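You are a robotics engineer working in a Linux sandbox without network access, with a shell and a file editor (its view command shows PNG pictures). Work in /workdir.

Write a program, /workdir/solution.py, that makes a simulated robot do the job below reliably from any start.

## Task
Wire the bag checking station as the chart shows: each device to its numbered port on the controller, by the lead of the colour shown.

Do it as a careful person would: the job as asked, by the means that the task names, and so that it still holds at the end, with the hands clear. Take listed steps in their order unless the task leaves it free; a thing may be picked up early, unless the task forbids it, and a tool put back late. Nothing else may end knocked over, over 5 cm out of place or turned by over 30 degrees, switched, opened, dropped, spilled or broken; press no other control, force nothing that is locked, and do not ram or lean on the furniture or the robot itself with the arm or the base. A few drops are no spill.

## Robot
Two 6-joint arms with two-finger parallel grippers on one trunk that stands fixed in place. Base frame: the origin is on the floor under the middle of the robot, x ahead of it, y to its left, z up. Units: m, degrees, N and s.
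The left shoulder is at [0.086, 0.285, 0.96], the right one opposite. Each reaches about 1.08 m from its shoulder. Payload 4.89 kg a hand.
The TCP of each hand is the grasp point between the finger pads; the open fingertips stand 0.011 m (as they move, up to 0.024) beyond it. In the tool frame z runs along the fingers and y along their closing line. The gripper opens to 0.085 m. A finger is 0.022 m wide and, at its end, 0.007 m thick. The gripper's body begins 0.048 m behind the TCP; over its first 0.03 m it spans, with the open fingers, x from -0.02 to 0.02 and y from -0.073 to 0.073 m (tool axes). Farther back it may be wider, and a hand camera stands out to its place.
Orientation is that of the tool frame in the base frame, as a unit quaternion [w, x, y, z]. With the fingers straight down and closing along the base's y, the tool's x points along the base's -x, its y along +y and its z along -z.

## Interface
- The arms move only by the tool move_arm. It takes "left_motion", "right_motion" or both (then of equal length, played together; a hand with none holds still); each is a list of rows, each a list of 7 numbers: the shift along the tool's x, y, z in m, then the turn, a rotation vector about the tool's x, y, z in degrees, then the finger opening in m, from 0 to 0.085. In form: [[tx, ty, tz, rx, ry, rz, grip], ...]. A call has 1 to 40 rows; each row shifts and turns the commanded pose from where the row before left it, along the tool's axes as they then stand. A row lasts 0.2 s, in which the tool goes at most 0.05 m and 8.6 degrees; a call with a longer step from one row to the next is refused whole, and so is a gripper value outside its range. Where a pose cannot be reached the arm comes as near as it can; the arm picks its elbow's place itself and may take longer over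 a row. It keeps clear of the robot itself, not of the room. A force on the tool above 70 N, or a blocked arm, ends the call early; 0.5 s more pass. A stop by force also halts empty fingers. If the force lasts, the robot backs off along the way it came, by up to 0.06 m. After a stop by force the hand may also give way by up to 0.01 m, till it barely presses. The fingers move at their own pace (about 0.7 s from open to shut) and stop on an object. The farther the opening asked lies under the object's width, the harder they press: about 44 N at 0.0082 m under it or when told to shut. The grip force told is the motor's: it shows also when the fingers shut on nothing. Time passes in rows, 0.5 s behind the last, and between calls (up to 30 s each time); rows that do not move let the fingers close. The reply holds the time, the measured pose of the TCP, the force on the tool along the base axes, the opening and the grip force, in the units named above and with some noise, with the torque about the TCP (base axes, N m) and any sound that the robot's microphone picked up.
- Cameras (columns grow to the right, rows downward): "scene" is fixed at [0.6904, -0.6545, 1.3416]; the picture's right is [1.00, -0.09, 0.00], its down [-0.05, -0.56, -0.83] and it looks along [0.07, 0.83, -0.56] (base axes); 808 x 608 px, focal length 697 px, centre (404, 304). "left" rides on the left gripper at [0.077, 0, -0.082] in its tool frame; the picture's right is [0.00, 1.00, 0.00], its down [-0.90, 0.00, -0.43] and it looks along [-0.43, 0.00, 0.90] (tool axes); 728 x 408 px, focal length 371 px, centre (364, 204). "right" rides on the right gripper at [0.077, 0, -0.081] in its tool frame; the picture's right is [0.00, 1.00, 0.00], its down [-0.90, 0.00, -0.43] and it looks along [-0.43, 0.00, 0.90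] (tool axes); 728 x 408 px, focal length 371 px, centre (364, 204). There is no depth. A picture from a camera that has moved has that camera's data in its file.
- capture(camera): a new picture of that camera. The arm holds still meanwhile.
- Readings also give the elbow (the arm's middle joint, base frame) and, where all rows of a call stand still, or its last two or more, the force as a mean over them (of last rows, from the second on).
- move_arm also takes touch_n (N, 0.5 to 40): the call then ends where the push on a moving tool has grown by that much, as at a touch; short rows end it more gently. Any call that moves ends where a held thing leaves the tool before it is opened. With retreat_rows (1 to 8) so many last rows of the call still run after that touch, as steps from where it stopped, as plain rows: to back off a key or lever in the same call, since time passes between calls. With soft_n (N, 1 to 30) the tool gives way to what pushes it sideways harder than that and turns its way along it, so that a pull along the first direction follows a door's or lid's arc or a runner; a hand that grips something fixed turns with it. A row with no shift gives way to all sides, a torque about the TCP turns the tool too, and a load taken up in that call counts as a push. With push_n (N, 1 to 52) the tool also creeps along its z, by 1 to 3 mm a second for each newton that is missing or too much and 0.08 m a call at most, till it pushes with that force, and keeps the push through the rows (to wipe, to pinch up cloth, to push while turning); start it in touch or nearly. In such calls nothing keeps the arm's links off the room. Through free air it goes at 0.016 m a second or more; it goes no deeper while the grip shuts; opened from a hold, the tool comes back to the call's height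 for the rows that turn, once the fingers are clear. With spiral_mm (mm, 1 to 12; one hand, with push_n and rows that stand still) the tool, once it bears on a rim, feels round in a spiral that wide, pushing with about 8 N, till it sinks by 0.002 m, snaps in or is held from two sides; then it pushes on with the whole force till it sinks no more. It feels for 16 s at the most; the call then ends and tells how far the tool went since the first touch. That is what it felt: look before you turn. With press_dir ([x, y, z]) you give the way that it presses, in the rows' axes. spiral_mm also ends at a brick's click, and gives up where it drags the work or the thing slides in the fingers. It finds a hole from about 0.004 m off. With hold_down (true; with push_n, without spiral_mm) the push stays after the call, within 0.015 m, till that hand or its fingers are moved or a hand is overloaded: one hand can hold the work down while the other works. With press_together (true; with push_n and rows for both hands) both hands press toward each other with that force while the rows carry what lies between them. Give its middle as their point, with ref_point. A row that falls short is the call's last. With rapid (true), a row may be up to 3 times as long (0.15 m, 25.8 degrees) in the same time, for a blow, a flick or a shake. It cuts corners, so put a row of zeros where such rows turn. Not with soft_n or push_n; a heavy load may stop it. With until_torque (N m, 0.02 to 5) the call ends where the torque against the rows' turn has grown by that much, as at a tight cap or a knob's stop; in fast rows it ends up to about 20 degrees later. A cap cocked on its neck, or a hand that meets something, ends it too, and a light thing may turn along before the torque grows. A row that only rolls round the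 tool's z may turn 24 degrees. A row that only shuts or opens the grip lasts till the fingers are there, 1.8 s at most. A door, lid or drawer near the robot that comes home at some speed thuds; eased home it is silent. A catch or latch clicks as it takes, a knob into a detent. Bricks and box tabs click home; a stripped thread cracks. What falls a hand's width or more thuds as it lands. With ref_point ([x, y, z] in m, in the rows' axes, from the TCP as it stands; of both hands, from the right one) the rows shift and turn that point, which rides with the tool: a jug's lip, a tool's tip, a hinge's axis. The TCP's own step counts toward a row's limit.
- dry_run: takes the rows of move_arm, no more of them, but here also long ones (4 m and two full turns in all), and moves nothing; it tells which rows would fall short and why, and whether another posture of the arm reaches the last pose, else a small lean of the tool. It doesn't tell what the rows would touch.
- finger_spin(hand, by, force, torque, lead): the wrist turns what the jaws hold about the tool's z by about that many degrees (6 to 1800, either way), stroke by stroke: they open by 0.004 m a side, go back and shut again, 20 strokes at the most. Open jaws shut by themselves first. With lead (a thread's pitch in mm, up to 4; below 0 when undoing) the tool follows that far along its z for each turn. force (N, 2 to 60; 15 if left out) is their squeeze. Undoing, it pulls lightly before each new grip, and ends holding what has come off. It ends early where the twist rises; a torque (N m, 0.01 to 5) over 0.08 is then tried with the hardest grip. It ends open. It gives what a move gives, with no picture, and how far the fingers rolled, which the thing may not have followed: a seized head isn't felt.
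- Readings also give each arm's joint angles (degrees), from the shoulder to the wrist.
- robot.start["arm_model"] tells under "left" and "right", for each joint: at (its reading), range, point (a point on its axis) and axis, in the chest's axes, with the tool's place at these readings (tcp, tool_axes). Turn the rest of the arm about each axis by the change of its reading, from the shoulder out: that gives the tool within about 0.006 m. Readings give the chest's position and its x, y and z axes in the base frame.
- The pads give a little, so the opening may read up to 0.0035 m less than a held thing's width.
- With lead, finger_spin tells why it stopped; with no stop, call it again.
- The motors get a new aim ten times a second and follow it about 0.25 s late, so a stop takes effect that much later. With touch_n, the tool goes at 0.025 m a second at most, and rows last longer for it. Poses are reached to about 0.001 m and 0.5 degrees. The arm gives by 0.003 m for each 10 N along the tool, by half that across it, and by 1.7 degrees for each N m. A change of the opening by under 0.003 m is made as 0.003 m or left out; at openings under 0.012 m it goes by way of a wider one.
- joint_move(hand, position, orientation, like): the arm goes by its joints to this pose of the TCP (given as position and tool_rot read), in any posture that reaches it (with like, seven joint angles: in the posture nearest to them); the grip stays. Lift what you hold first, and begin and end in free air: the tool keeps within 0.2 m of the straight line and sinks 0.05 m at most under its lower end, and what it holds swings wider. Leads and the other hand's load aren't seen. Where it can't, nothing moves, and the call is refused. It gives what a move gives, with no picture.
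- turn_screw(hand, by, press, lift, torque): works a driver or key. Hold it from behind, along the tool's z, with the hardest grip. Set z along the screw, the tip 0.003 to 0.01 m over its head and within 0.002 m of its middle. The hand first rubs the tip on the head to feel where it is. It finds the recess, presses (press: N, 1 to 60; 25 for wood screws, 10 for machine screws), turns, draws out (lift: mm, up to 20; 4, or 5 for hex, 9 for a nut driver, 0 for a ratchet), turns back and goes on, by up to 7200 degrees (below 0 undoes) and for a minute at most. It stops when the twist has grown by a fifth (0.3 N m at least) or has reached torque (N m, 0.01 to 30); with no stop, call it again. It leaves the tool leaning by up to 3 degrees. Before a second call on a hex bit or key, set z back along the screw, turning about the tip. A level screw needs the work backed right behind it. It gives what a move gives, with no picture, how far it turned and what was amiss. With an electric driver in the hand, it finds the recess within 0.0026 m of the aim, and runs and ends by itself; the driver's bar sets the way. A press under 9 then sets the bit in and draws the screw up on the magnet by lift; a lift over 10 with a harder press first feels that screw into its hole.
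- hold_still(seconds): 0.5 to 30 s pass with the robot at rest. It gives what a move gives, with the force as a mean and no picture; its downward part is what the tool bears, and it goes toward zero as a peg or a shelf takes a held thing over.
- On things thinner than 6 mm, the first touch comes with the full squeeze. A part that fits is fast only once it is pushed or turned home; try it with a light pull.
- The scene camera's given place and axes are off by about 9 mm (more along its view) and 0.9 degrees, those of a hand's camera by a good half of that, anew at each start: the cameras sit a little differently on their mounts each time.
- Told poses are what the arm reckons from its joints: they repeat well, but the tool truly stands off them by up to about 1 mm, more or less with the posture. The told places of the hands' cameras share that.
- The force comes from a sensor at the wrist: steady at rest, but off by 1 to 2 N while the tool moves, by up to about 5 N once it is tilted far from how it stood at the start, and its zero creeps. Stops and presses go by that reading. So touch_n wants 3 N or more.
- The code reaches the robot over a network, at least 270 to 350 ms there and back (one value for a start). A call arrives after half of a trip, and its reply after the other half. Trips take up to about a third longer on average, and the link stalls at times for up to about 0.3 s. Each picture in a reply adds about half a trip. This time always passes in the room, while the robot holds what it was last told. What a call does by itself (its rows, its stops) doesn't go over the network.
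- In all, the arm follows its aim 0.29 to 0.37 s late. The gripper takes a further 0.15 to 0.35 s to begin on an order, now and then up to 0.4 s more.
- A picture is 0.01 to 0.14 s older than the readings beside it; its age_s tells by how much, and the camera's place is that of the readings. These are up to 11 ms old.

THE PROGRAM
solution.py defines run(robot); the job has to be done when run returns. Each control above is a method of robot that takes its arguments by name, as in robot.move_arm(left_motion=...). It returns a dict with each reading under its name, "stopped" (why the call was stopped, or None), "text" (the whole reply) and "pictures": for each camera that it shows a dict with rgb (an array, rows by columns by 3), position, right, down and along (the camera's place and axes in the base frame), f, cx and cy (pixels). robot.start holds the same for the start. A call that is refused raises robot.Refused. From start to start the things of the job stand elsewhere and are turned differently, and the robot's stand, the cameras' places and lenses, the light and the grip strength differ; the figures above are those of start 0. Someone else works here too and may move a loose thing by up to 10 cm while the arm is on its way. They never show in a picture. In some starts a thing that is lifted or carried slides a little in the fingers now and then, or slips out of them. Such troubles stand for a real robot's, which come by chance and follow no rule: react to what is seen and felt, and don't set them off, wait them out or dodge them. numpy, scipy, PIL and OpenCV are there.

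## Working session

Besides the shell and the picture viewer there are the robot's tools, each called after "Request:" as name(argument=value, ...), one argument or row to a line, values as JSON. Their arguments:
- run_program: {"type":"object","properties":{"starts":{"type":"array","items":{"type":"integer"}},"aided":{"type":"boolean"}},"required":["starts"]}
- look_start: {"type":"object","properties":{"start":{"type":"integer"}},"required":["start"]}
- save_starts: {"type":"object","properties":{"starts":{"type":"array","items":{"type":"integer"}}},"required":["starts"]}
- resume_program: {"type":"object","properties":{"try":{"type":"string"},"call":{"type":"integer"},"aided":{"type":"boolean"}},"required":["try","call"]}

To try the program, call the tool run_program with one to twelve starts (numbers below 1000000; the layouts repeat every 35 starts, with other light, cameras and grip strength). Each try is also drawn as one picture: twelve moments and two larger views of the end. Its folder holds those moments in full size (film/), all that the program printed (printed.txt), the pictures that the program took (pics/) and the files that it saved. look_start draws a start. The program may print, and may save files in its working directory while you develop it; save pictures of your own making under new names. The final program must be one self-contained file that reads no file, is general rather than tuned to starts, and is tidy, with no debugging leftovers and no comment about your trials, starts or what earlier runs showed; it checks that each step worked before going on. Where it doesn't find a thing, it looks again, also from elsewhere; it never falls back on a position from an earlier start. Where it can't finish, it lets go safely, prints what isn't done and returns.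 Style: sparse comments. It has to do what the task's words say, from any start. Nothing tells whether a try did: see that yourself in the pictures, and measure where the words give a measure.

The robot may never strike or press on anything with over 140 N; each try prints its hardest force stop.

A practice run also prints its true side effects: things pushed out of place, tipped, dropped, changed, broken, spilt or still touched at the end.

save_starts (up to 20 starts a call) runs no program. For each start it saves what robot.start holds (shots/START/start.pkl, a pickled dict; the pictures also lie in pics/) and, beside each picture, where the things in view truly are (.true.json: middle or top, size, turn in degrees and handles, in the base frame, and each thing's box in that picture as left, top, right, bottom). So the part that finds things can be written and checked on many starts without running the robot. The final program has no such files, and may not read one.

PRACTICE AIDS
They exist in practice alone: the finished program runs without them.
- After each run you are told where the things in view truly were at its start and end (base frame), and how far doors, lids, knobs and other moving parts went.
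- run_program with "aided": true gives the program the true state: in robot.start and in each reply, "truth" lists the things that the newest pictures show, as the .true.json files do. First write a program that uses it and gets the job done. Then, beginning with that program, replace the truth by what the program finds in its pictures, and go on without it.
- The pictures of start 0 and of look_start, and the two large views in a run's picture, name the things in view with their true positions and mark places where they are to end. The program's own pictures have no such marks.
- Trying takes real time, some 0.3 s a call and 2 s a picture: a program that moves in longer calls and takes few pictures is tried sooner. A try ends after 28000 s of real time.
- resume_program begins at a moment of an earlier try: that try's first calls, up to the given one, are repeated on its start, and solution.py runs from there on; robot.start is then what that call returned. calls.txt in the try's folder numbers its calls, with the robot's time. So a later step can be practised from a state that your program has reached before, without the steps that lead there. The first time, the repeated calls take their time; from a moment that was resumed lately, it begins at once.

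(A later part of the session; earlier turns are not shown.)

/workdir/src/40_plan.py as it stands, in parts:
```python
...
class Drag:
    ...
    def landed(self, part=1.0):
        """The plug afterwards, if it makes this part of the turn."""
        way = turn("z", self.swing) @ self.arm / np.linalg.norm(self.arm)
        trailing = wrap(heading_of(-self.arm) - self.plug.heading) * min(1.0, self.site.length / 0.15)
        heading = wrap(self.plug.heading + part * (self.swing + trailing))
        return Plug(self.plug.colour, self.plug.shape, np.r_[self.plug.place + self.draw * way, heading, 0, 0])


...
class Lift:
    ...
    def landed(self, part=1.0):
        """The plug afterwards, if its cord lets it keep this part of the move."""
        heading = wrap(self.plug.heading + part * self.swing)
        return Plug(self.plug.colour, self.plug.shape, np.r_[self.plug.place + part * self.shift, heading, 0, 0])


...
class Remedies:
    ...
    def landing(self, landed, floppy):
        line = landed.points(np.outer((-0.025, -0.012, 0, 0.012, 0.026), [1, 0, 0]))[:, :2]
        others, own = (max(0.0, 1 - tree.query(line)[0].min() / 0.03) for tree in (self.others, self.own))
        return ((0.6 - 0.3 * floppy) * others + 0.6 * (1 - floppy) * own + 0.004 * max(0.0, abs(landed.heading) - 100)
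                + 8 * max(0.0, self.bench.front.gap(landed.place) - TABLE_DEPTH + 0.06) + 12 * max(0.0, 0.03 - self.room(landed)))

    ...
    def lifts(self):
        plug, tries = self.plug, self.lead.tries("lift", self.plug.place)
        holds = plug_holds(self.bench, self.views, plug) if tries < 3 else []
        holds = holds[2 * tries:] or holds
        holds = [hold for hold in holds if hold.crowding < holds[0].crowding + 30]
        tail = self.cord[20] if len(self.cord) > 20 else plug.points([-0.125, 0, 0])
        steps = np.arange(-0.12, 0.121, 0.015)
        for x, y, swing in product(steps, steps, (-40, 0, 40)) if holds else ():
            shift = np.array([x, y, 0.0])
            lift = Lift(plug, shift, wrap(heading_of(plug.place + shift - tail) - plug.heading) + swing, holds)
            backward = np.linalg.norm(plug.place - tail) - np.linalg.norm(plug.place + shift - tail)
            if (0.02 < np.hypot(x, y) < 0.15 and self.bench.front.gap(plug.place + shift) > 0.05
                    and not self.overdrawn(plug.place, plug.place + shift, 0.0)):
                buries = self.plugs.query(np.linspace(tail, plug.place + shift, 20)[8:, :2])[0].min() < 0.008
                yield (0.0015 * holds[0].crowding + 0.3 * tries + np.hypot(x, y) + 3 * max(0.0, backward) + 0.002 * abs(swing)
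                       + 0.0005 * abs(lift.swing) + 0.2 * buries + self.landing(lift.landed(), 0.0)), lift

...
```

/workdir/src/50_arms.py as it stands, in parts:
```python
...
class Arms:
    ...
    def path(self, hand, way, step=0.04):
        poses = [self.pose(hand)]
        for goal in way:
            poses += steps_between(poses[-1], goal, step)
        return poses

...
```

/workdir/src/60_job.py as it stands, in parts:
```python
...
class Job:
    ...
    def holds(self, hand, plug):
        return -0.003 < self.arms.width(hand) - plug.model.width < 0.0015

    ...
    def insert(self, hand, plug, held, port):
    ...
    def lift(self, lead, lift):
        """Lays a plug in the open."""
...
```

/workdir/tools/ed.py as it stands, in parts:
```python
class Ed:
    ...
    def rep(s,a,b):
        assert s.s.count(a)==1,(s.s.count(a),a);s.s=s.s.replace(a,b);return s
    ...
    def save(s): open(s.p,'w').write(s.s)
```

```bash
cd /workdir; cat src/00_head.py src/50_arms.py src/35_table.py; cat dev/hook.py
```

```text
"""Wires the bag checking station as its chart shows."""
from contextlib import suppress
from dataclasses import dataclass, field, replace
from functools import cache
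from itertools import combinations, permutations, product

import cv2
import numpy as np
from scipy import ndimage
from scipy.optimize import least_squares, linear_sum_assignment
from scipy.spatial import cKDTree
from scipy.spatial.transform import Rotation

HANDS = ("left", "right")
UP = np.array([0.0, 0.0, 1.0])


class Trouble(Exception):
    """A step did not work."""


class DeadEnd(Trouble):
    """The same step would not work a second time."""


# A picture that makes no sense may also upset the fitting.
FAILURES = (Trouble, ValueError, IndexError, cv2.error)


def other_than(hand):
    return HANDS[hand == "left"]


def turn(axis, degrees):
    return Rotation.from_euler(axis, degrees, degrees=True).as_matrix()


def toward(heading):
    return turn("z", heading)[:, 0]


def heading_of(vector):
    return float(np.degrees(np.arctan2(vector[1], vector[0])))


def wrap(degrees):
    return (degrees + 180) % 360 - 180


def tool_axes(heading, tilt, roll=0.0):
    """Fingers down, leaning forward along the heading, the camera behind them."""
    return turn("z", heading) @ turn("x", roll) @ turn("y", -tilt) @ np.diag([-1.0, 1.0, -1.0])


# ---------------------------------------------------------------- moving

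def steps_between(start, goal, step):
    """Poses on the straight way from one pose to another, the goal last."""
    spin = Rotation.from_matrix(start[1].T @ goal[1]).as_rotvec()
    count = max(1, int(np.ceil(max(np.linalg.norm(goal[0] - start[0]) / step, np.degrees(np.linalg.norm(spin)) / 7.5))))
    return [(start[0] + (goal[0] - start[0]) * part, start[1] @ Rotation.from_rotvec(spin * part).as_matrix())
            for part in np.arange(1, count + 1) / count]


class Arms:
    def __init__(self, robot):
        self.robot, self.reading, self.heard = robot, robot.start, set()
        self.openings = dict.fromkeys(HANDS, 0.085)
        self.mounts = {hand: np.zeros(6) for hand in HANDS}

    def pose(self, hand):
        turned = Rotation.from_quat(np.roll(self.reading[f"{hand}_tool_rot"], -1))
        return np.array(self.reading[f"{hand}_position"]), turned.as_matrix()

    def width(self, hand):
        return self.reading[f"{hand}_gripper_width"]

    def force(self, hand):
        return np.array(self.reading[f"{hand}_wrist_force"])

    def path(self, hand, way, step=0.04):
        poses = [self.pose(hand)]
        for goal in way:
            poses += steps_between(poses[-1], goal, step)
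        return poses

    def rows(self, hand, way, step=0.04):
        poses = self.path(hand, way, step)
        return [np.r_[(b[0] - a[0]) @ a[1], Rotation.from_matrix(a[1].T @ b[1]).as_rotvec(degrees=True),
                      self.openings[hand]].tolist() for a, b in zip(poses, poses[1:])]

    def play(self, motions, **options):
        """Runs rows for one hand or both; tells whether they were stopped."""
        count = max(map(len, motions.values()))
        motions = {f"{hand}_motion": rows + [[0.0] * 6 + rows[-1][6:]] * (count - len(rows)) for hand, rows in motions.items()}
        for first in range(0, count, 40):
            try:
                self.reading = self.robot.move_arm(**{name: rows[first:first + 40] for name, rows in motions.items()}, **options)
            except self.robot.Refused as refusal:
                raise Trouble(f"a move was refused: {refusal}") from None
            self.listen(self.reading)
            if self.reading["stopped"]:
                return True
        return False

    def miss(self, hand, goal):
        """How far the fingertips are from where this pose has them."""
        place, axes = self.pose(hand)
        return np.linalg.norm(place - goal[0]) + 0.05 * Rotation.from_matrix(axes.T @ goal[1]).magnitude()

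    def go(self, ways, within=0.006, step=0.04, **options):
        """Takes each hand along its poses, through free air."""
        for _ in range(3):
            if self.play({hand: self.rows(hand, way, step) for hand, way in ways.items()}, **options):
                raise Trouble("a move was stopped: " + self.reading["stopped"])
            ways = {hand: way[-1:] for hand, way in ways.items() if self.miss(hand, way[-1]) > within}
            if not ways:
                return
        if any(self.miss(hand, way[-1]) > within + 0.003 for hand, way in ways.items()):
            raise Trouble("a pose was not reached")

    def feel(self, hand, shift, force=3.5, step=0.002):
        """Creeps on till a touch; tells whether there was one."""
        place, axes = self.pose(hand)
        return self.play({hand: self.rows(hand, [(place + shift, axes)], step)}, touch_n=force)

    def listen(self, reply):
        """A plug snaps as it goes home and pops as it comes out."""
        self.heard |= {sound for sound in ("snap", "pop") if sound in str(reply.get("heard"))}

    def grip(self, hand, opening):
        self.openings[hand] = min(opening, 0.085)
        self.play({hand: [[0.0] * 6 + [self.openings[hand]]] * 2})

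    def look(self, hand, like=None):
        """like is a view whose colour cast holds for this one too."""
        reply = self.robot.capture(camera=hand)
        self.listen(reply)
        view = View(reply["pictures"][hand], hand, self.mounts, self.pose(hand), self.width(hand))
        if like:
            view.kept["usual grey"] = usual_grey(like)
        return view

# ---------------------------------------------------------------- what lies on the table

def cover(view, parts, grow=0):
    """1 on the pixels of these convex pieces."""
    mask = np.zeros(view.grey.shape, np.uint8)
    for part in parts:
        corners = np.clip(view.pixels(part), -3e3, 3e3) * 16
        cv2.fillConvexPoly(mask, cv2.convexHull(corners.astype(np.int32)), 1, shift=4)
    return cv2.dilate(mask, disc(grow))


def disc(radius):
    return cv2.getStructuringElement(cv2.MORPH_ELLIPSE, (2 * round(radius) + 1,) * 2)


def magnification(view, place):
    return view.lens[0, 0] / np.linalg.norm(place - view.pose()[0])


def evidence(view, colour):
    """1 on the colour, 0 off it, a half where another lead or the hand may hide it."""
    if ("evidence", colour) not in view.kept:
        others = cv2.dilate(np.max([colour_mask(view, c) for c in HUES if c != colour], 0), disc(1))
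        level = np.where(colour_mask(view, colour), 1.0, 0.5 * others)
        view.kept["evidence", colour] = np.where(view.clear(), level - 0.5, 0.0).astype(np.float32)
    return view.kept["evidence", colour]


def lying_scores(views, colour, shape, places, headings):
    """How well a level plug explains the colour at each place and heading, from -1 to 1."""
    model = MODELS[shape]
    x, y = model.length / 2, model.width / 2
    groups = [(0.40, [(a * x, b * y, 0, 0) for a in (-0.8, -0.4, 0, 0.4, 0.8) for b in (-0.7, 0, 0.7)]),
              (0.20, [(-x - a, 0, 0, 0) for a in (0.004, 0.008, 0.012, 0.016)]),
              (-0.15, [(x, b * y, 1, 0) for b in (-0.6, 0, 0.6)] + [(x + 0.004, 0, 1, 0)]),
              (-0.15, [(a * x, b * y, 0, b) for a in (-0.7, 0, 0.7) for b in (-1, 1)]),
              (-0.10, [(-x - a, b * y, -1, 0) for a in (0.001, 0.006) for b in (-1, 1)])]
    marks = np.array([mark for _, group in groups for mark in group])
    weights = np.concatenate([[weight / len(group)] * len(group) for weight, group in groups])
    axes = np.array([turn("z", heading)[:, :2] for heading in headings])
    offsets, outward = (np.einsum("hij,mj->hmi", axes, marks[:, k:k + 2]) for k in (0, 2))
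    total = 0
    for view in views:
        sight = places - view.pose()[0]
        lean = np.einsum("hmi,pi->phm", outward, sight / np.abs(sight[:, 2:]))
        points = places[:, None, None] + offsets + outward * (0.002 + 0.4 * model.height * np.abs(lean))[..., None]
        total = total + 2 * sample(evidence(view, colour), view.pixels(points)) @ weights
    return total / len(views)


def plug_parts(plug):
    return [plug.points(part) for part in (plug.model.body, plug.model.boot, plug.model.metal)]


def likeliest_plugs(view, colour, shape, height, front):
    """Rough poses of what looks like plugs at this height."""
    cell, corner = 0.002, front.at(-0.8, height)
    flat = view.flatten(evidence(view, colour) + 0.5, corner, front.rightward * cell, -front.inward * cell, (800, 220))
    own = view.flatten(colour_mask(view, colour), corner, front.rightward * cell, -front.inward * cell, (800, 220))
    filled = cv2.filter2D(flat, -1, disc(3) / disc(3).sum(), borderType=cv2.BORDER_CONSTANT)
    some = cv2.filter2D(own.astype(np.float32), -1, disc(3) / disc(3).sum(), borderType=cv2.BORDER_CONSTANT)
    rows, columns = np.nonzero((filled > 0.7) & (some > 0.35) & ~cv2.erode(own, disc(11)).astype(bool))
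    if not len(rows):
        return []
    places = (corner + np.outer(columns, front.rightward * cell) - np.outer(rows, front.inward * cell))[:1500]
    headings = np.arange(-180, 180, 10.0)
    scores = lying_scores([view], colour, shape, places, headings)
    found = []
    while scores.max() > 0.45 and len(found) < 6:
        k, h = np.unravel_index(np.argmax(scores), scores.shape)
        found.append(Plug(colour, shape, np.r_[places[k], headings[h], 0, 0]))
        scores[np.linalg.norm(places - places[k], axis=1) < 0.011] = -1
    return found


def shows(view, plug):
    return sample(view.clear(), view.pixels(plug.points(plug.model.body))).mean() > 0.9


def apart(first, second):
    """The least distance between the axes of two plugs' bodies."""
    axis = np.outer(np.linspace(-0.011, 0.011, 7), [1, 0, 0])
    return cKDTree(first.points(axis)).query(second.points(axis))[0].min()


def find_plugs(views, colour, shape, table, front, seated=()):
    """The loose plugs of a lead, the surest first."""
    found = []
    for view in views:
        for guess in likeliest_plugs(view, colour, shape, table + MODELS[shape].height / 2, front):
            if any(np.linalg.norm(guess.place - plug.place) < 0.004 and abs(wrap(guess.heading - plug.heading)) < 20
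                   and plug.fit > 0.7 for plug in found):
                continue
            if sample(cover(view, [part for plug in seated for part in plug_parts(plug)], 2), view.pixels(guess.place[None]))[0]:
                continue
            showing = [v for v in views if shows(v, guess)]
            slack = [0.01, 0.01, 0.004 if len(showing) > 1 else 0.001, 20, 6, 6 if shape == "square" else 0.1]
            plug = fit_plug(showing, guess, slack) if showing else guess
            if plug.fit > 0.3:
                if plug.place[2] < guess.place[2] + 0.003:
                    plug = fit_plug(showing, plug, [0.01, 0.01, 0.0002, *slack[3:]], (0.002, 0.001), guess.pose)
                likeness = lying_scores(showing, colour, shape, plug.place[None], [plug.heading])[0, 0]
                plug.fit = min(plug.fit, 1.0) * likeness
                found.append(plug)
    plugs = []
    for plug in sorted(found, key=lambda plug: -plug.fit):
        if plug.fit > 0.2 and front.gap(plug.place) > 0.004 and all(apart(plug, other) > 0.009 for other in plugs):
            plugs.append(plug)
    return plugs[:2 - len(seated)]


def look_again(view, plug, front):
    """The plug as a close view has it."""
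    guesses = [plug] + [guess for guess in likeliest_plugs(view, plug.colour, plug.shape, plug.place[2], front)
                        if np.linalg.norm(guess.place - plug.place) < 0.01 and abs(wrap(guess.heading - plug.heading)) < 45]
    slack = [0.01, 0.01, 0.0007, 20, 4, 6 if plug.shape == "square" else 0.1]
    found = max((fit_plug([view], guess, slack) for guess in guesses), key=lambda found: found.fit)
    if found.fit < 0.4 or np.linalg.norm(found.place - plug.place) > 0.008:
        raise Trouble("the plug is no longer where it was")
    return found


def fit_held(view, plug, held):
    """The plug between the fingers, which may have slid or swung in them; a swing too small to be seen well is none."""
    place, axes = view.tool
    heading = heading_of(axes[:, 1]) - 90
    pitch = np.degrees(np.arctan2(axes[:, 2] @ toward(heading), -axes[2, 2])) - TILT
    best = None
    for slide, swing in ((0, 0), (0.006, 0), (-0.006, 0), (0, 20), (0, -20)):
        middle = place + axes @ held + slide * toward(heading)
        guess = Plug(plug.colour, plug.shape, np.r_[middle, heading, pitch + swing, 0])
        found = fit_plug([view], guess, [0.003, 0.002, 0.003, 1, 6, 1], reaches=(0.004, 0.002, 0.001, 0.001))
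        if best is None or found.fit > best.fit + 0.03:
            best = found
        if best.fit > 0.9:
            break
    if best.fit < 0.5:
        raise Trouble("the plug does not sit well in the fingers")
    if -4 < best.pose[4] - pitch < 6:
        best.pose[4] = pitch
        best = fit_plug([view], best, [0.003, 0.002, 0.003, 1, 0.1, 1], reaches=(0.001, 0.001))
    return best


def plug_in_port(view, seat):
    """The plug where it shows in its port, home or part way out."""
    guesses = [Plug(seat.colour, seat.shape, np.r_[seat.points([-out, 0, 0]), seat.pose[3:]]) for out in (0.0, 0.006)]
    return max((fit_plug([view], guess, [0.004, 0.002, 0.0003, 5, 2, 2]) for guess in guesses), key=lambda found: found.fit)


def cord_offset(view, colour, pinch, table):
    """The shift across the fingers that brings the cord midway between them."""
    across, steps = toward(pinch.heading + 90), np.arange(-0.008, 0.0081, 0.0005)
    middle = pinch.point * [1, 1, 0] + (table + 0.002) * UP - 0.006 * (pinch.tilt > 0) * toward(pinch.heading)
    points = middle + np.multiply.outer(steps, across) + np.multiply.outer([-0.004, 0, 0.004], toward(pinch.heading))[:, None]
    levels = ndimage.gaussian_filter1d(sample(colour_mask(view, colour), view.pixels(points)).mean(0), 3)
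    best = np.argmax(levels * (1 - 30 * np.abs(steps)))
    if levels[best] < 0.5:
        raise Trouble("the cord is no longer where it was")
    return steps[best] * across


# ---------------- development logging
import pickle, time as _time
class _Rec:
    def __init__(s, robot): s.r = robot; s.start = robot.start; s.Refused = robot.Refused; s.log = [('start', {}, s.strip(robot.start))]; s.n = 0
    def strip(s, r):
        r = dict(r)
        if r.get('pictures'): r['pictures'] = {c: {k: v for k, v in p.items() if k != 'rgb'} for c, p in r['pictures'].items()}
        return r
    def __getattr__(s, name):
        def call(**kw):
            r = getattr(s.r, name)(**kw); s.log.append((name, kw, s.strip(r))); _N[0] = len(s.log) - 1; _LAST[0] = r
            return r
        return call
_N = [0]; _LAST = [None]; _OUT = []
def _f(x):
    if isinstance(x, Plug): return f"{x.colour[0]}({x.pose[0]:.4f},{x.pose[1]:.4f},{x.pose[2]:.4f} h{x.pose[3]:.0f} p{x.pose[4]:.0f} r{x.pose[5]:.0f} f{x.fit:.2f})"
    if isinstance(x, Grasp): return f"G({x.point[0]:.3f},{x.point[1]:.3f} h{x.heading:.0f} t{x.tilt:.0f} w{x.opening:.3f} c{x.crowding:.0f})"
    if isinstance(x, Drag): return f"D(s{x.site.length:.3f} {_f(x.pinches[0])} swing{x.swing:.0f} draw{x.draw} -> {_f(x.landed())})"
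    if isinstance(x, Lift): return f"L({_f(x.pinches[0])} swing{x.swing:.0f} draw0 -> {_f(x.landed())})"
    if isinstance(x, Port): return f"P({x.place[1]:.4f},{x.place[2]:.4f})"
    if isinstance(x, Lead): return x.colour
    if isinstance(x, (View, Bench, Front, Job, Arms, Remedies)): return ''
    if isinstance(x, np.ndarray): return str(np.round(x, 4).tolist()) if x.size < 5 else f'[{len(x)}]'
    if isinstance(x, (list, tuple)): return ' '.join(filter(None, map(_f, x[:4])))
    if isinstance(x, float): return f'{x:.4f}'
    return str(x)
def _say(*a): _OUT.append(f'{_N[0]:3d} ' + ' '.join(map(str, a)))
def _spy(owner, name, args=False, result=True, pre=False, post=None):
    get = owner.get if isinstance(owner, dict) else lambda n: getattr(owner, n, None)
    f = get(name)
    if f is None: return
    def g(*a, **k):
        if pre: _say(name.upper(), _f([x for x in a if _f(x)]))
        try: r = f(*a, **k)
        except Exception as e:
            if not getattr(e, 'said', 0): _say('  !!', name, e if isinstance(e, Trouble) else __import__('traceback').format_exc()); e.said = 1
            raise
        if result: _say(' ', name, _f(a) if args else '', '->', _f(r), post(*a) if post else '')
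        return r
    owner.__setitem__(name, g) if isinstance(owner, dict) else setattr(owner, name, g)
_G = globals()
for _n in ('find_plugs', 'plan_grasp', 'look_again', 'fit_held', 'sight_port', 'cord_offset', 'overhang', 'hanging_pinch'): _spy(_G, _n)
for _n in ('step', 'connect', 'press_home'): _spy(Job, _n, result=False, pre=True)
_spy(Remedies, 'best'); _spy(Job, 'order')
for _n in ('haul', 'lift', 'drag', 'pick', 'carry', 'insert'): _spy(Job, _n, result=False)
_spy(Job, 'review', result=False); _spy(Job, 'stands_out', args=True); _spy(_G, 'plug_in_port')
_spy(Job, 'come_down'); _spy(Job, 'touch_table', post=lambda s, h: s.benches[h].table)
_spy(Arms, 'grip', args=True, post=lambda s, h, o: (s.width(h), s.reading[h + '_gripper_force']))
_spy(Arms, 'feel', post=lambda s, h, *a: f"{s.pose(h)[0]} F{s.reading[h + '_wrist_force']}")
_play = Arms.play
def _p(s, m, **o):
    r = _play(s, m, **o); h = list(m)[0]
    if 'push_n' in o or s.reading.get('heard') or o.get('touch_n') == 36 or (r and o.get('touch_n', 99) > 5): _say('  play', 'spiral' if 'push_n' in o else o.get('touch_n'), s.pose(h)[0], s.reading[h + '_wrist_force'], s.reading.get('heard'), (s.reading['stopped'] or '')[26:90])
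    return r
Arms.play = _p
_wire = Job.wire
def _w(j):
    pickle.dump((j.arms.mounts, {h: (b.front.point, b.front.heading, b.table) for h, b in j.benches.items()}, [(p.place, p.shape, p.on_controller) for p in j.ports]), open('state.pkl', 'wb'))
    _say('LEADS', [(int(l.number), l.colour, _f(l.ports)) for l in j.leads]); _wire(j)
Job.wire = _w
_run = run
def run(robot):
    rec = _Rec(robot)
    try: _run(rec)
    finally:
        _say('END t', _LAST[0].get('t'), 'cpu', round(_time.process_time(), 1))
        pickle.dump(rec.log, open('log.pkl', 'wb')); open('trace.txt', 'w').write('\n'.join(_OUT) + '\n')
```

```bash
cd /workdir; cat tools/t_plan.py | head -40; grep -n "best\|STEP\|lift\|drag" runs/035*190*/trace.txt 2>/dev/null | head -60; ls runs | tail
```

```text
# t_plan.py run:call:colour[:seated port digits[:which plug]]
exec(open('/workdir/tools/load.py').read())
ims=[];PORTS={'red':(4,0),'blue':(2,1),'yellow':(3,7),'green':(5,6)}
for a in sys.argv[1:]:
    run,n,col,*rest=a.split(':');R=Run(run).setup();vs=R.before(int(n),3);vs=[vs[1],vs[0],vs[2]];h=vs[0].hand;b=R.benches[h];t0=time.time()
    for c,ks in PORTS.items():
        for k in ks:
            if rest and str(k) in rest[0]: R.ports[k].seated=c
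    lead=Lead(col,1,[R.ports[k] for k in PORTS[col]],h)
    im=top(vs[0])
    P=sorted(find_plugs(vs,col,SH[col],b.table,b.front,[b.seat(p,col) for p in lead.ports if p.seated]),key=lambda p:b.front.gap(p.place));p=P[int(rest[1]) if len(rest)>1 else 0]
    dplug(im,p,(255,255,255));g=plan_grasp(b,vs,p,.006)
    if g: dgrasp(im,g,(0,0,0))
    M=Remedies(b,vs,lead,p);cv2.polylines(im,[px(M.cord)],False,(0,255,255),1)
    D=M.best([b]);t1=time.time()-t0
    print(a,'grasp',g and g.crowding,'drag %.2f lift %.2f'%(min([c for c,_ in M.drags()],default=9),min([c for c,_ in M.lifts()],default=9)),D and (type(D).__name__,round(D.pinches[0].heading),D.pinches[0].tilt,round(D.pinches[0].crowding),round(float(D.swing))),round(t1,1))
    if D: dgrasp(im,D.pinches[0],(255,255,0));dplug(im,D.landed(),(255,128,0));cv2.polylines(im,[px([w[0]+w[1][:,2]*.024 for w in D.way(D.pinches[0].pose())])],False,(255,128,0),1)
    ims+=[label(crop(im,h)[:330],a[9:])]
mont(ims,2,'/workdir/view/a.png')
10: 43   best  -> D(s0.020 G(0.837,0.055 h63 t30 w0.016 c0) swing-15 draw0.07 -> g(0.8075,0.0305,0.7464 h50 p0 r0 f0.00)) 
12: 43 STEP green
16: 49   best  -> D(s0.030 G(0.832,0.046 h64 t30 w0.016 c0) swing-15 draw0.07 -> g(0.8063,0.0314,0.7463 h50 p0 r0 f0.00)) 
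22: 57 STEP green
39: 78 STEP green
54: 98 STEP yellow
71:120 STEP yellow
74:127   best  -> L(G(0.715,0.029 h53 t15 w0.023 c72) swing-13 draw0 -> y(0.7064,0.0481,0.7464 h40 p0 r0 f0.00)) 
80:135 STEP yellow
83:141   best  -> L(G(0.729,0.042 h40 t15 w0.023 c115) swing-7 draw0 -> y(0.7180,0.0626,0.7464 h33 p0 r0 f0.00)) 
89:149 STEP yellow
92:155   best  -> L(G(0.739,0.046 h36 t15 w0.023 c125) swing-6 draw0 -> y(0.7277,0.0679,0.7464 h30 p0 r0 f0.00)) 
98:163 STEP yellow
101:169   best  -> L(G(0.750,0.049 h32 t15 w0.023 c146) swing-4 draw0 -> y(0.7384,0.0713,0.7464 h28 p0 r0 f0.00)) 
107:177 STEP yellow
110:183   best  -> L(G(0.761,0.050 h28 t15 w0.023 c199) swing-2 draw0 -> y(0.7483,0.0737,0.7464 h27 p0 r0 f0.00)) 
116:191 STEP yellow
119:197   best  -> L(G(0.770,0.055 h28 t15 w0.023 c192) swing-1 draw0 -> y(0.7581,0.0781,0.7465 h26 p0 r0 f0.00)) 
125:205 STEP yellow
128:211   best  -> L(G(0.783,0.056 h25 t15 w0.023 c208) swing-0 draw0 -> y(0.7700,0.0800,0.7464 h25 p0 r0 f0.00)) 
134:219 STEP red
137:226   best  -> D(s0.020 G(0.793,0.282 h-67 t0 w0.016 c0) swing0 draw0.07 -> r(0.7853,0.3056,0.7461 h-70 p0 r0 f0.00)) 
143:234 STEP red
159:254 STEP red
174:274 STEP blue
177:280   best  -> L(G(0.711,0.148 h-95 t15 w0.025 c47) swing45 draw0 -> b(0.8023,0.1924,0.7460 h-50 p0 r0 f0.00)) 
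183:288 STEP blue
186:294   best  -> D(s0.020 G(0.785,0.229 h-67 t0 w0.016 c0) swing-15 draw0.07 -> b(0.7932,0.2580,0.7461 h-83 p0 r0 f0.00)) 
192:302 STEP blue
209:323 STEP blue
265:389 STEP yellow
268:396   best  -> L(G(0.782,0.050 h24 t0 w0.023 c289) swing2 draw0 -> y(0.7593,0.0766,0.7464 h27 p0 r0 f0.00)) 
274:404 STEP yellow
277:410   best  -> D(s0.110 G(0.644,0.028 h-12 t0 w0.016 c0) swing-45 draw0.05 -> y(0.7300,0.0785,0.7464 h-31 p0 r0 f0.00)) 
283:418 STEP yellow
030_start167
030_start169
030_start172
030_start173
031_start102
032_start102
033_start99
034_start74
035_start190
035_start207
```

```bash
cd /workdir; python tools/t_plan.py 035_start190:127:yellow:567 035_start190:155:yellow:567 035_start190:183:yellow:567 035_start190:211:yellow:567; sed -n 68,100p runs/035_start190/trace.txt
```

```text
035_start190:127:yellow:567 grasp None drag 1.15 lift 0.14 ('Lift', 53, 15.0, 72, -13) 1.4
035_start190:155:yellow:567 grasp None drag 1.33 lift 0.22 ('Lift', 36, 15.0, 125, -6) 1.2
035_start190:183:yellow:567 grasp None drag 1.13 lift 0.33 ('Lift', 28, 15.0, 199, -2) 1.4
035_start190:211:yellow:567 grasp None drag 1.18 lift 0.34 ('Lift', 25, 15.0, 208, 0) 1.3
117   play 36 [0.8564 0.1333 0.7994] [-14.3, 2.9, -1.3] None 
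118   play 36 [0.8602 0.1335 0.7993] [-12.0, 0.6, -1.7] snap 
119   grip left 0.0256 -> None (0.0255, 0.1)
120 STEP yellow
127   find_plugs  -> y(0.7064,0.0181,0.7464 h53 p-3 r0 f0.86) 
127   plan_grasp  -> None 
127   best  -> L(G(0.715,0.029 h53 t15 w0.023 c72) swing-13 draw0 -> y(0.7064,0.0481,0.7464 h40 p0 r0 f0.00)) 
129   look_again  -> y(0.7068,0.0181,0.7462 h53 p-0 r-0 f0.99) 
131   feel  -> False [0.7111 0.0246 0.7709] F[0.5, 0.3, 0.4]
131   come_down  -> False 
132   grip right 0.0000 -> None (0.0141, 32.8)
134   grip right 0.0261 -> None (0.0255, 0.1)
135 STEP yellow
141   find_plugs  -> y(0.7180,0.0326,0.7464 h40 p-2 r0 f0.86) 
141   plan_grasp  -> None 
141   best  -> L(G(0.729,0.042 h40 t15 w0.023 c115) swing-7 draw0 -> y(0.7180,0.0626,0.7464 h33 p0 r0 f0.00)) 
143   look_again  -> y(0.7183,0.0327,0.7463 h40 p-0 r0 f0.99) 
145   feel  -> False [0.7248 0.0371 0.7706] F[1.0, 0.3, 1.0]
145   come_down  -> False 
146   grip right 0.0000 -> None (0.0141, 33.2)
148   grip right 0.0261 -> None (0.0264, 0.1)
149 STEP yellow
155   find_plugs  -> y(0.7277,0.0379,0.7464 h36 p-2 r0 f0.86) 
155   plan_grasp  -> None 
155   best  -> L(G(0.739,0.046 h36 t15 w0.023 c125) swing-6 draw0 -> y(0.7277,0.0679,0.7464 h30 p0 r0 f0.00)) 
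157   look_again  -> y(0.7281,0.0381,0.7462 h37 p-1 r-0 f0.99) 
159   feel  -> False [0.7339 0.0429 0.77  ] F[0.8, 0.5, 0.9]
159   come_down  -> False 
160   grip right 0.0000 -> None (0.0141, 32.9)
162   grip right 0.0261 -> None (0.0268, 0.2)
163 STEP yellow
169   find_plugs  -> y(0.7384,0.0413,0.7464 h32 p-2 r-0 f0.88) 
169   plan_grasp  -> None 
```

View /workdir/view/a.png

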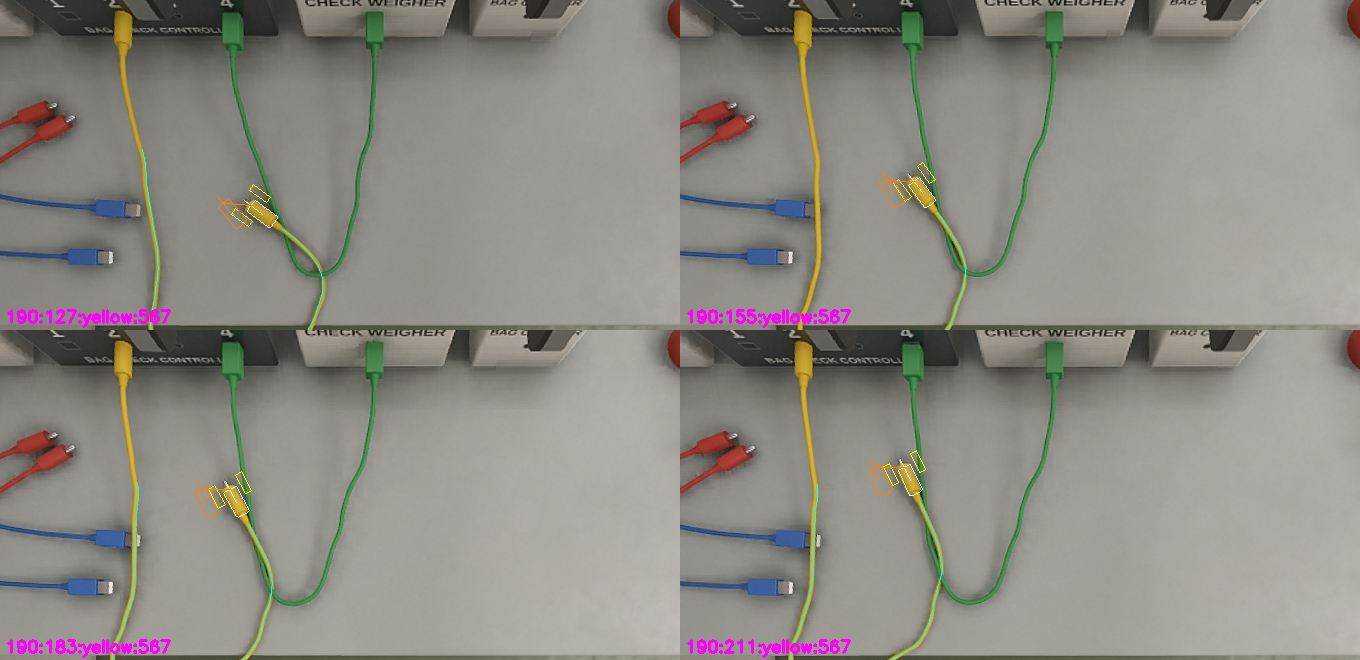

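```bash
cd /workdir; cp -r src /tmp/src_035; python - <<'E'
import sys; sys.path.insert(0,'tools')
from ed import Ed
e=Ed('src/40_plan.py')
e.rep('''        plug, tries = self.plug, self.lead.tries("lift", self.plug.place)
''','''        plug = self.plug
        tries, nearby = (self.lead.tries("lift", plug.place, within) for within in (0.01, 0.06))
''')
e.rep('''            if (0.02 < np.hypot(x, y) < 0.15 and''','''            if (0.02 * min(1 + nearby, 4) < np.hypot(x, y) < 0.15 and''')
e.rep('''                yield (0.0015 * holds[0].crowding + 0.3 * tries + np.hypot(x, y) + 3 * max(0.0, backward) + 0.002 * abs(swing)
                       + 0.0005 * abs(lift.swing) + 0.2 * buries + self.landing(lift.landed(), 0.0)), lift''','''                yield (0.0015 * holds[0].crowding + 0.2 * tries + 0.1 * nearby + np.hypot(x, y) + 3 * max(0.0, backward)
                       + 0.002 * abs(swing) + 0.0005 * abs(lift.swing) + 0.2 * buries + self.landing(lift.landed(), 0.0)), lift''')
e.save()
E
tools/build.sh dev/hook.py; python tools/t_plan.py 035_start190:127:yellow:567 035_start190:155:yellow:567
```

```text
1866 solution.py
035_start190:127:yellow:567 grasp None drag 1.15 lift 0.14 ('Lift', 53, 15.0, 72, -13) 1.3
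035_start190:155:yellow:567 grasp None drag 1.33 lift 0.22 ('Lift', 36, 15.0, 125, -6) 1.2
```

Request:
run_program(
  starts=[176,178],
)

```text
start 176: the program ran to its end; ended at 564 s after 266 calls; force stops 0; side effects: none; picture: runs/036_start176/film.png
truly, at the start (base frame, m): blue lead middle [0.627, 0.333, 0.743]; blue plug middle [0.634, 0.196, 0.747], turned -167.0 degrees; blue plug middle [0.681, 0.207, 0.747], turned -167.0 degrees; yellow lead middle [0.671, -0.067, 0.743]; yellow plug middle [0.662, 0.098, 0.747], turned -5.0 degrees; yellow plug middle [0.709, 0.094, 0.747], turned -5.0 degrees; red lead middle [0.717, 0.294, 0.743]; red plug middle [0.758, 0.134, 0.747], turned -157.0 degrees; red plug middle [0.803, 0.153, 0.747], turned -157.0 degrees; green lead middle [0.849, -0.069, 0.743]; green plug middle [0.806, 0.057, 0.747], turned 16.0 degrees; green plug middle [0.852, 0.07, 0.747], turned 16.0 degrees
truly, at the end (base frame, m): blue lead middle [0.742, 0.26, 0.759]; blue plug middle [0.872, 0.185, 0.777], turned -90.0 degrees; blue plug middle [0.872, 0.315, 0.778], turned -90.0 degrees; yellow lead middle [0.739, -0.05, 0.759]; yellow plug middle [0.871, 0.135, 0.778], turned -90.0 degrees; yellow plug middle [0.87, -0.235, 0.779], turned -90.0 degrees; red lead middle [0.74, 0.268, 0.756]; red plug middle [0.869, 0.085, 0.778], turned -91.0 degrees; red plug middle [0.871, 0.455, 0.778], turned -89.0 degrees; green lead middle [0.742, -0.026, 0.757]; green plug middle [0.873, 0.035, 0.778], turned -90.0 degrees; green plug middle [0.872, -0.095, 0.778], turned -90.0 degrees

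start 178: the program ran to its end; ended at 559 s after 260 calls; force stops 0; side effects: none; picture: runs/036_start178/film.png
truly, at the start (base frame, m): blue lead middle [0.614, 0.34, 0.743]; blue plug middle [0.634, 0.204, 0.747], turned -161.0 degrees; blue plug middle [0.68, 0.22, 0.747], turned -161.0 degrees; yellow lead middle [0.685, -0.136, 0.743]; yellow plug middle [0.662, 0.028, 0.747], turned -1.0 degrees; yellow plug middle [0.71, 0.027, 0.747], turned -1.0 degrees; red lead middle [0.729, 0.386, 0.743]; red plug middle [0.804, 0.239, 0.747], turned -145.0 degrees; red plug middle [0.843, 0.267, 0.747], turned -145.0 degrees; green lead middle [0.857, 0.008, 0.743]; green plug middle [0.812, 0.123, 0.747], turned 30.0 degrees; green plug middle [0.854, 0.148, 0.747], turned 30.0 degrees
truly, at the end (base frame, m): blue lead middle [0.741, 0.301, 0.761]; blue plug middle [0.872, 0.235, 0.778], turned -90.0 degrees; blue plug middle [0.872, 0.365, 0.778], turned -90.0 degrees; yellow lead middle [0.74, 0.0, 0.754]; yellow plug middle [0.871, 0.185, 0.778], turned -90.0 degrees; yellow plug middle [0.87, -0.185, 0.778], turned -90.0 degrees; red lead middle [0.762, 0.32, 0.764]; red plug middle [0.871, 0.505, 0.778], turned -89.0 degrees; red plug middle [0.87, 0.135, 0.778], turned -90.0 degrees; green lead middle [0.745, 0.043, 0.759]; green plug middle [0.872, 0.085, 0.778], turned -90.0 degrees; green plug middle [0.872, -0.045, 0.778], turned -90.0 degrees; cracked wheel middle [0.771, -0.59, 0.824], turned -90.0 degrees
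```

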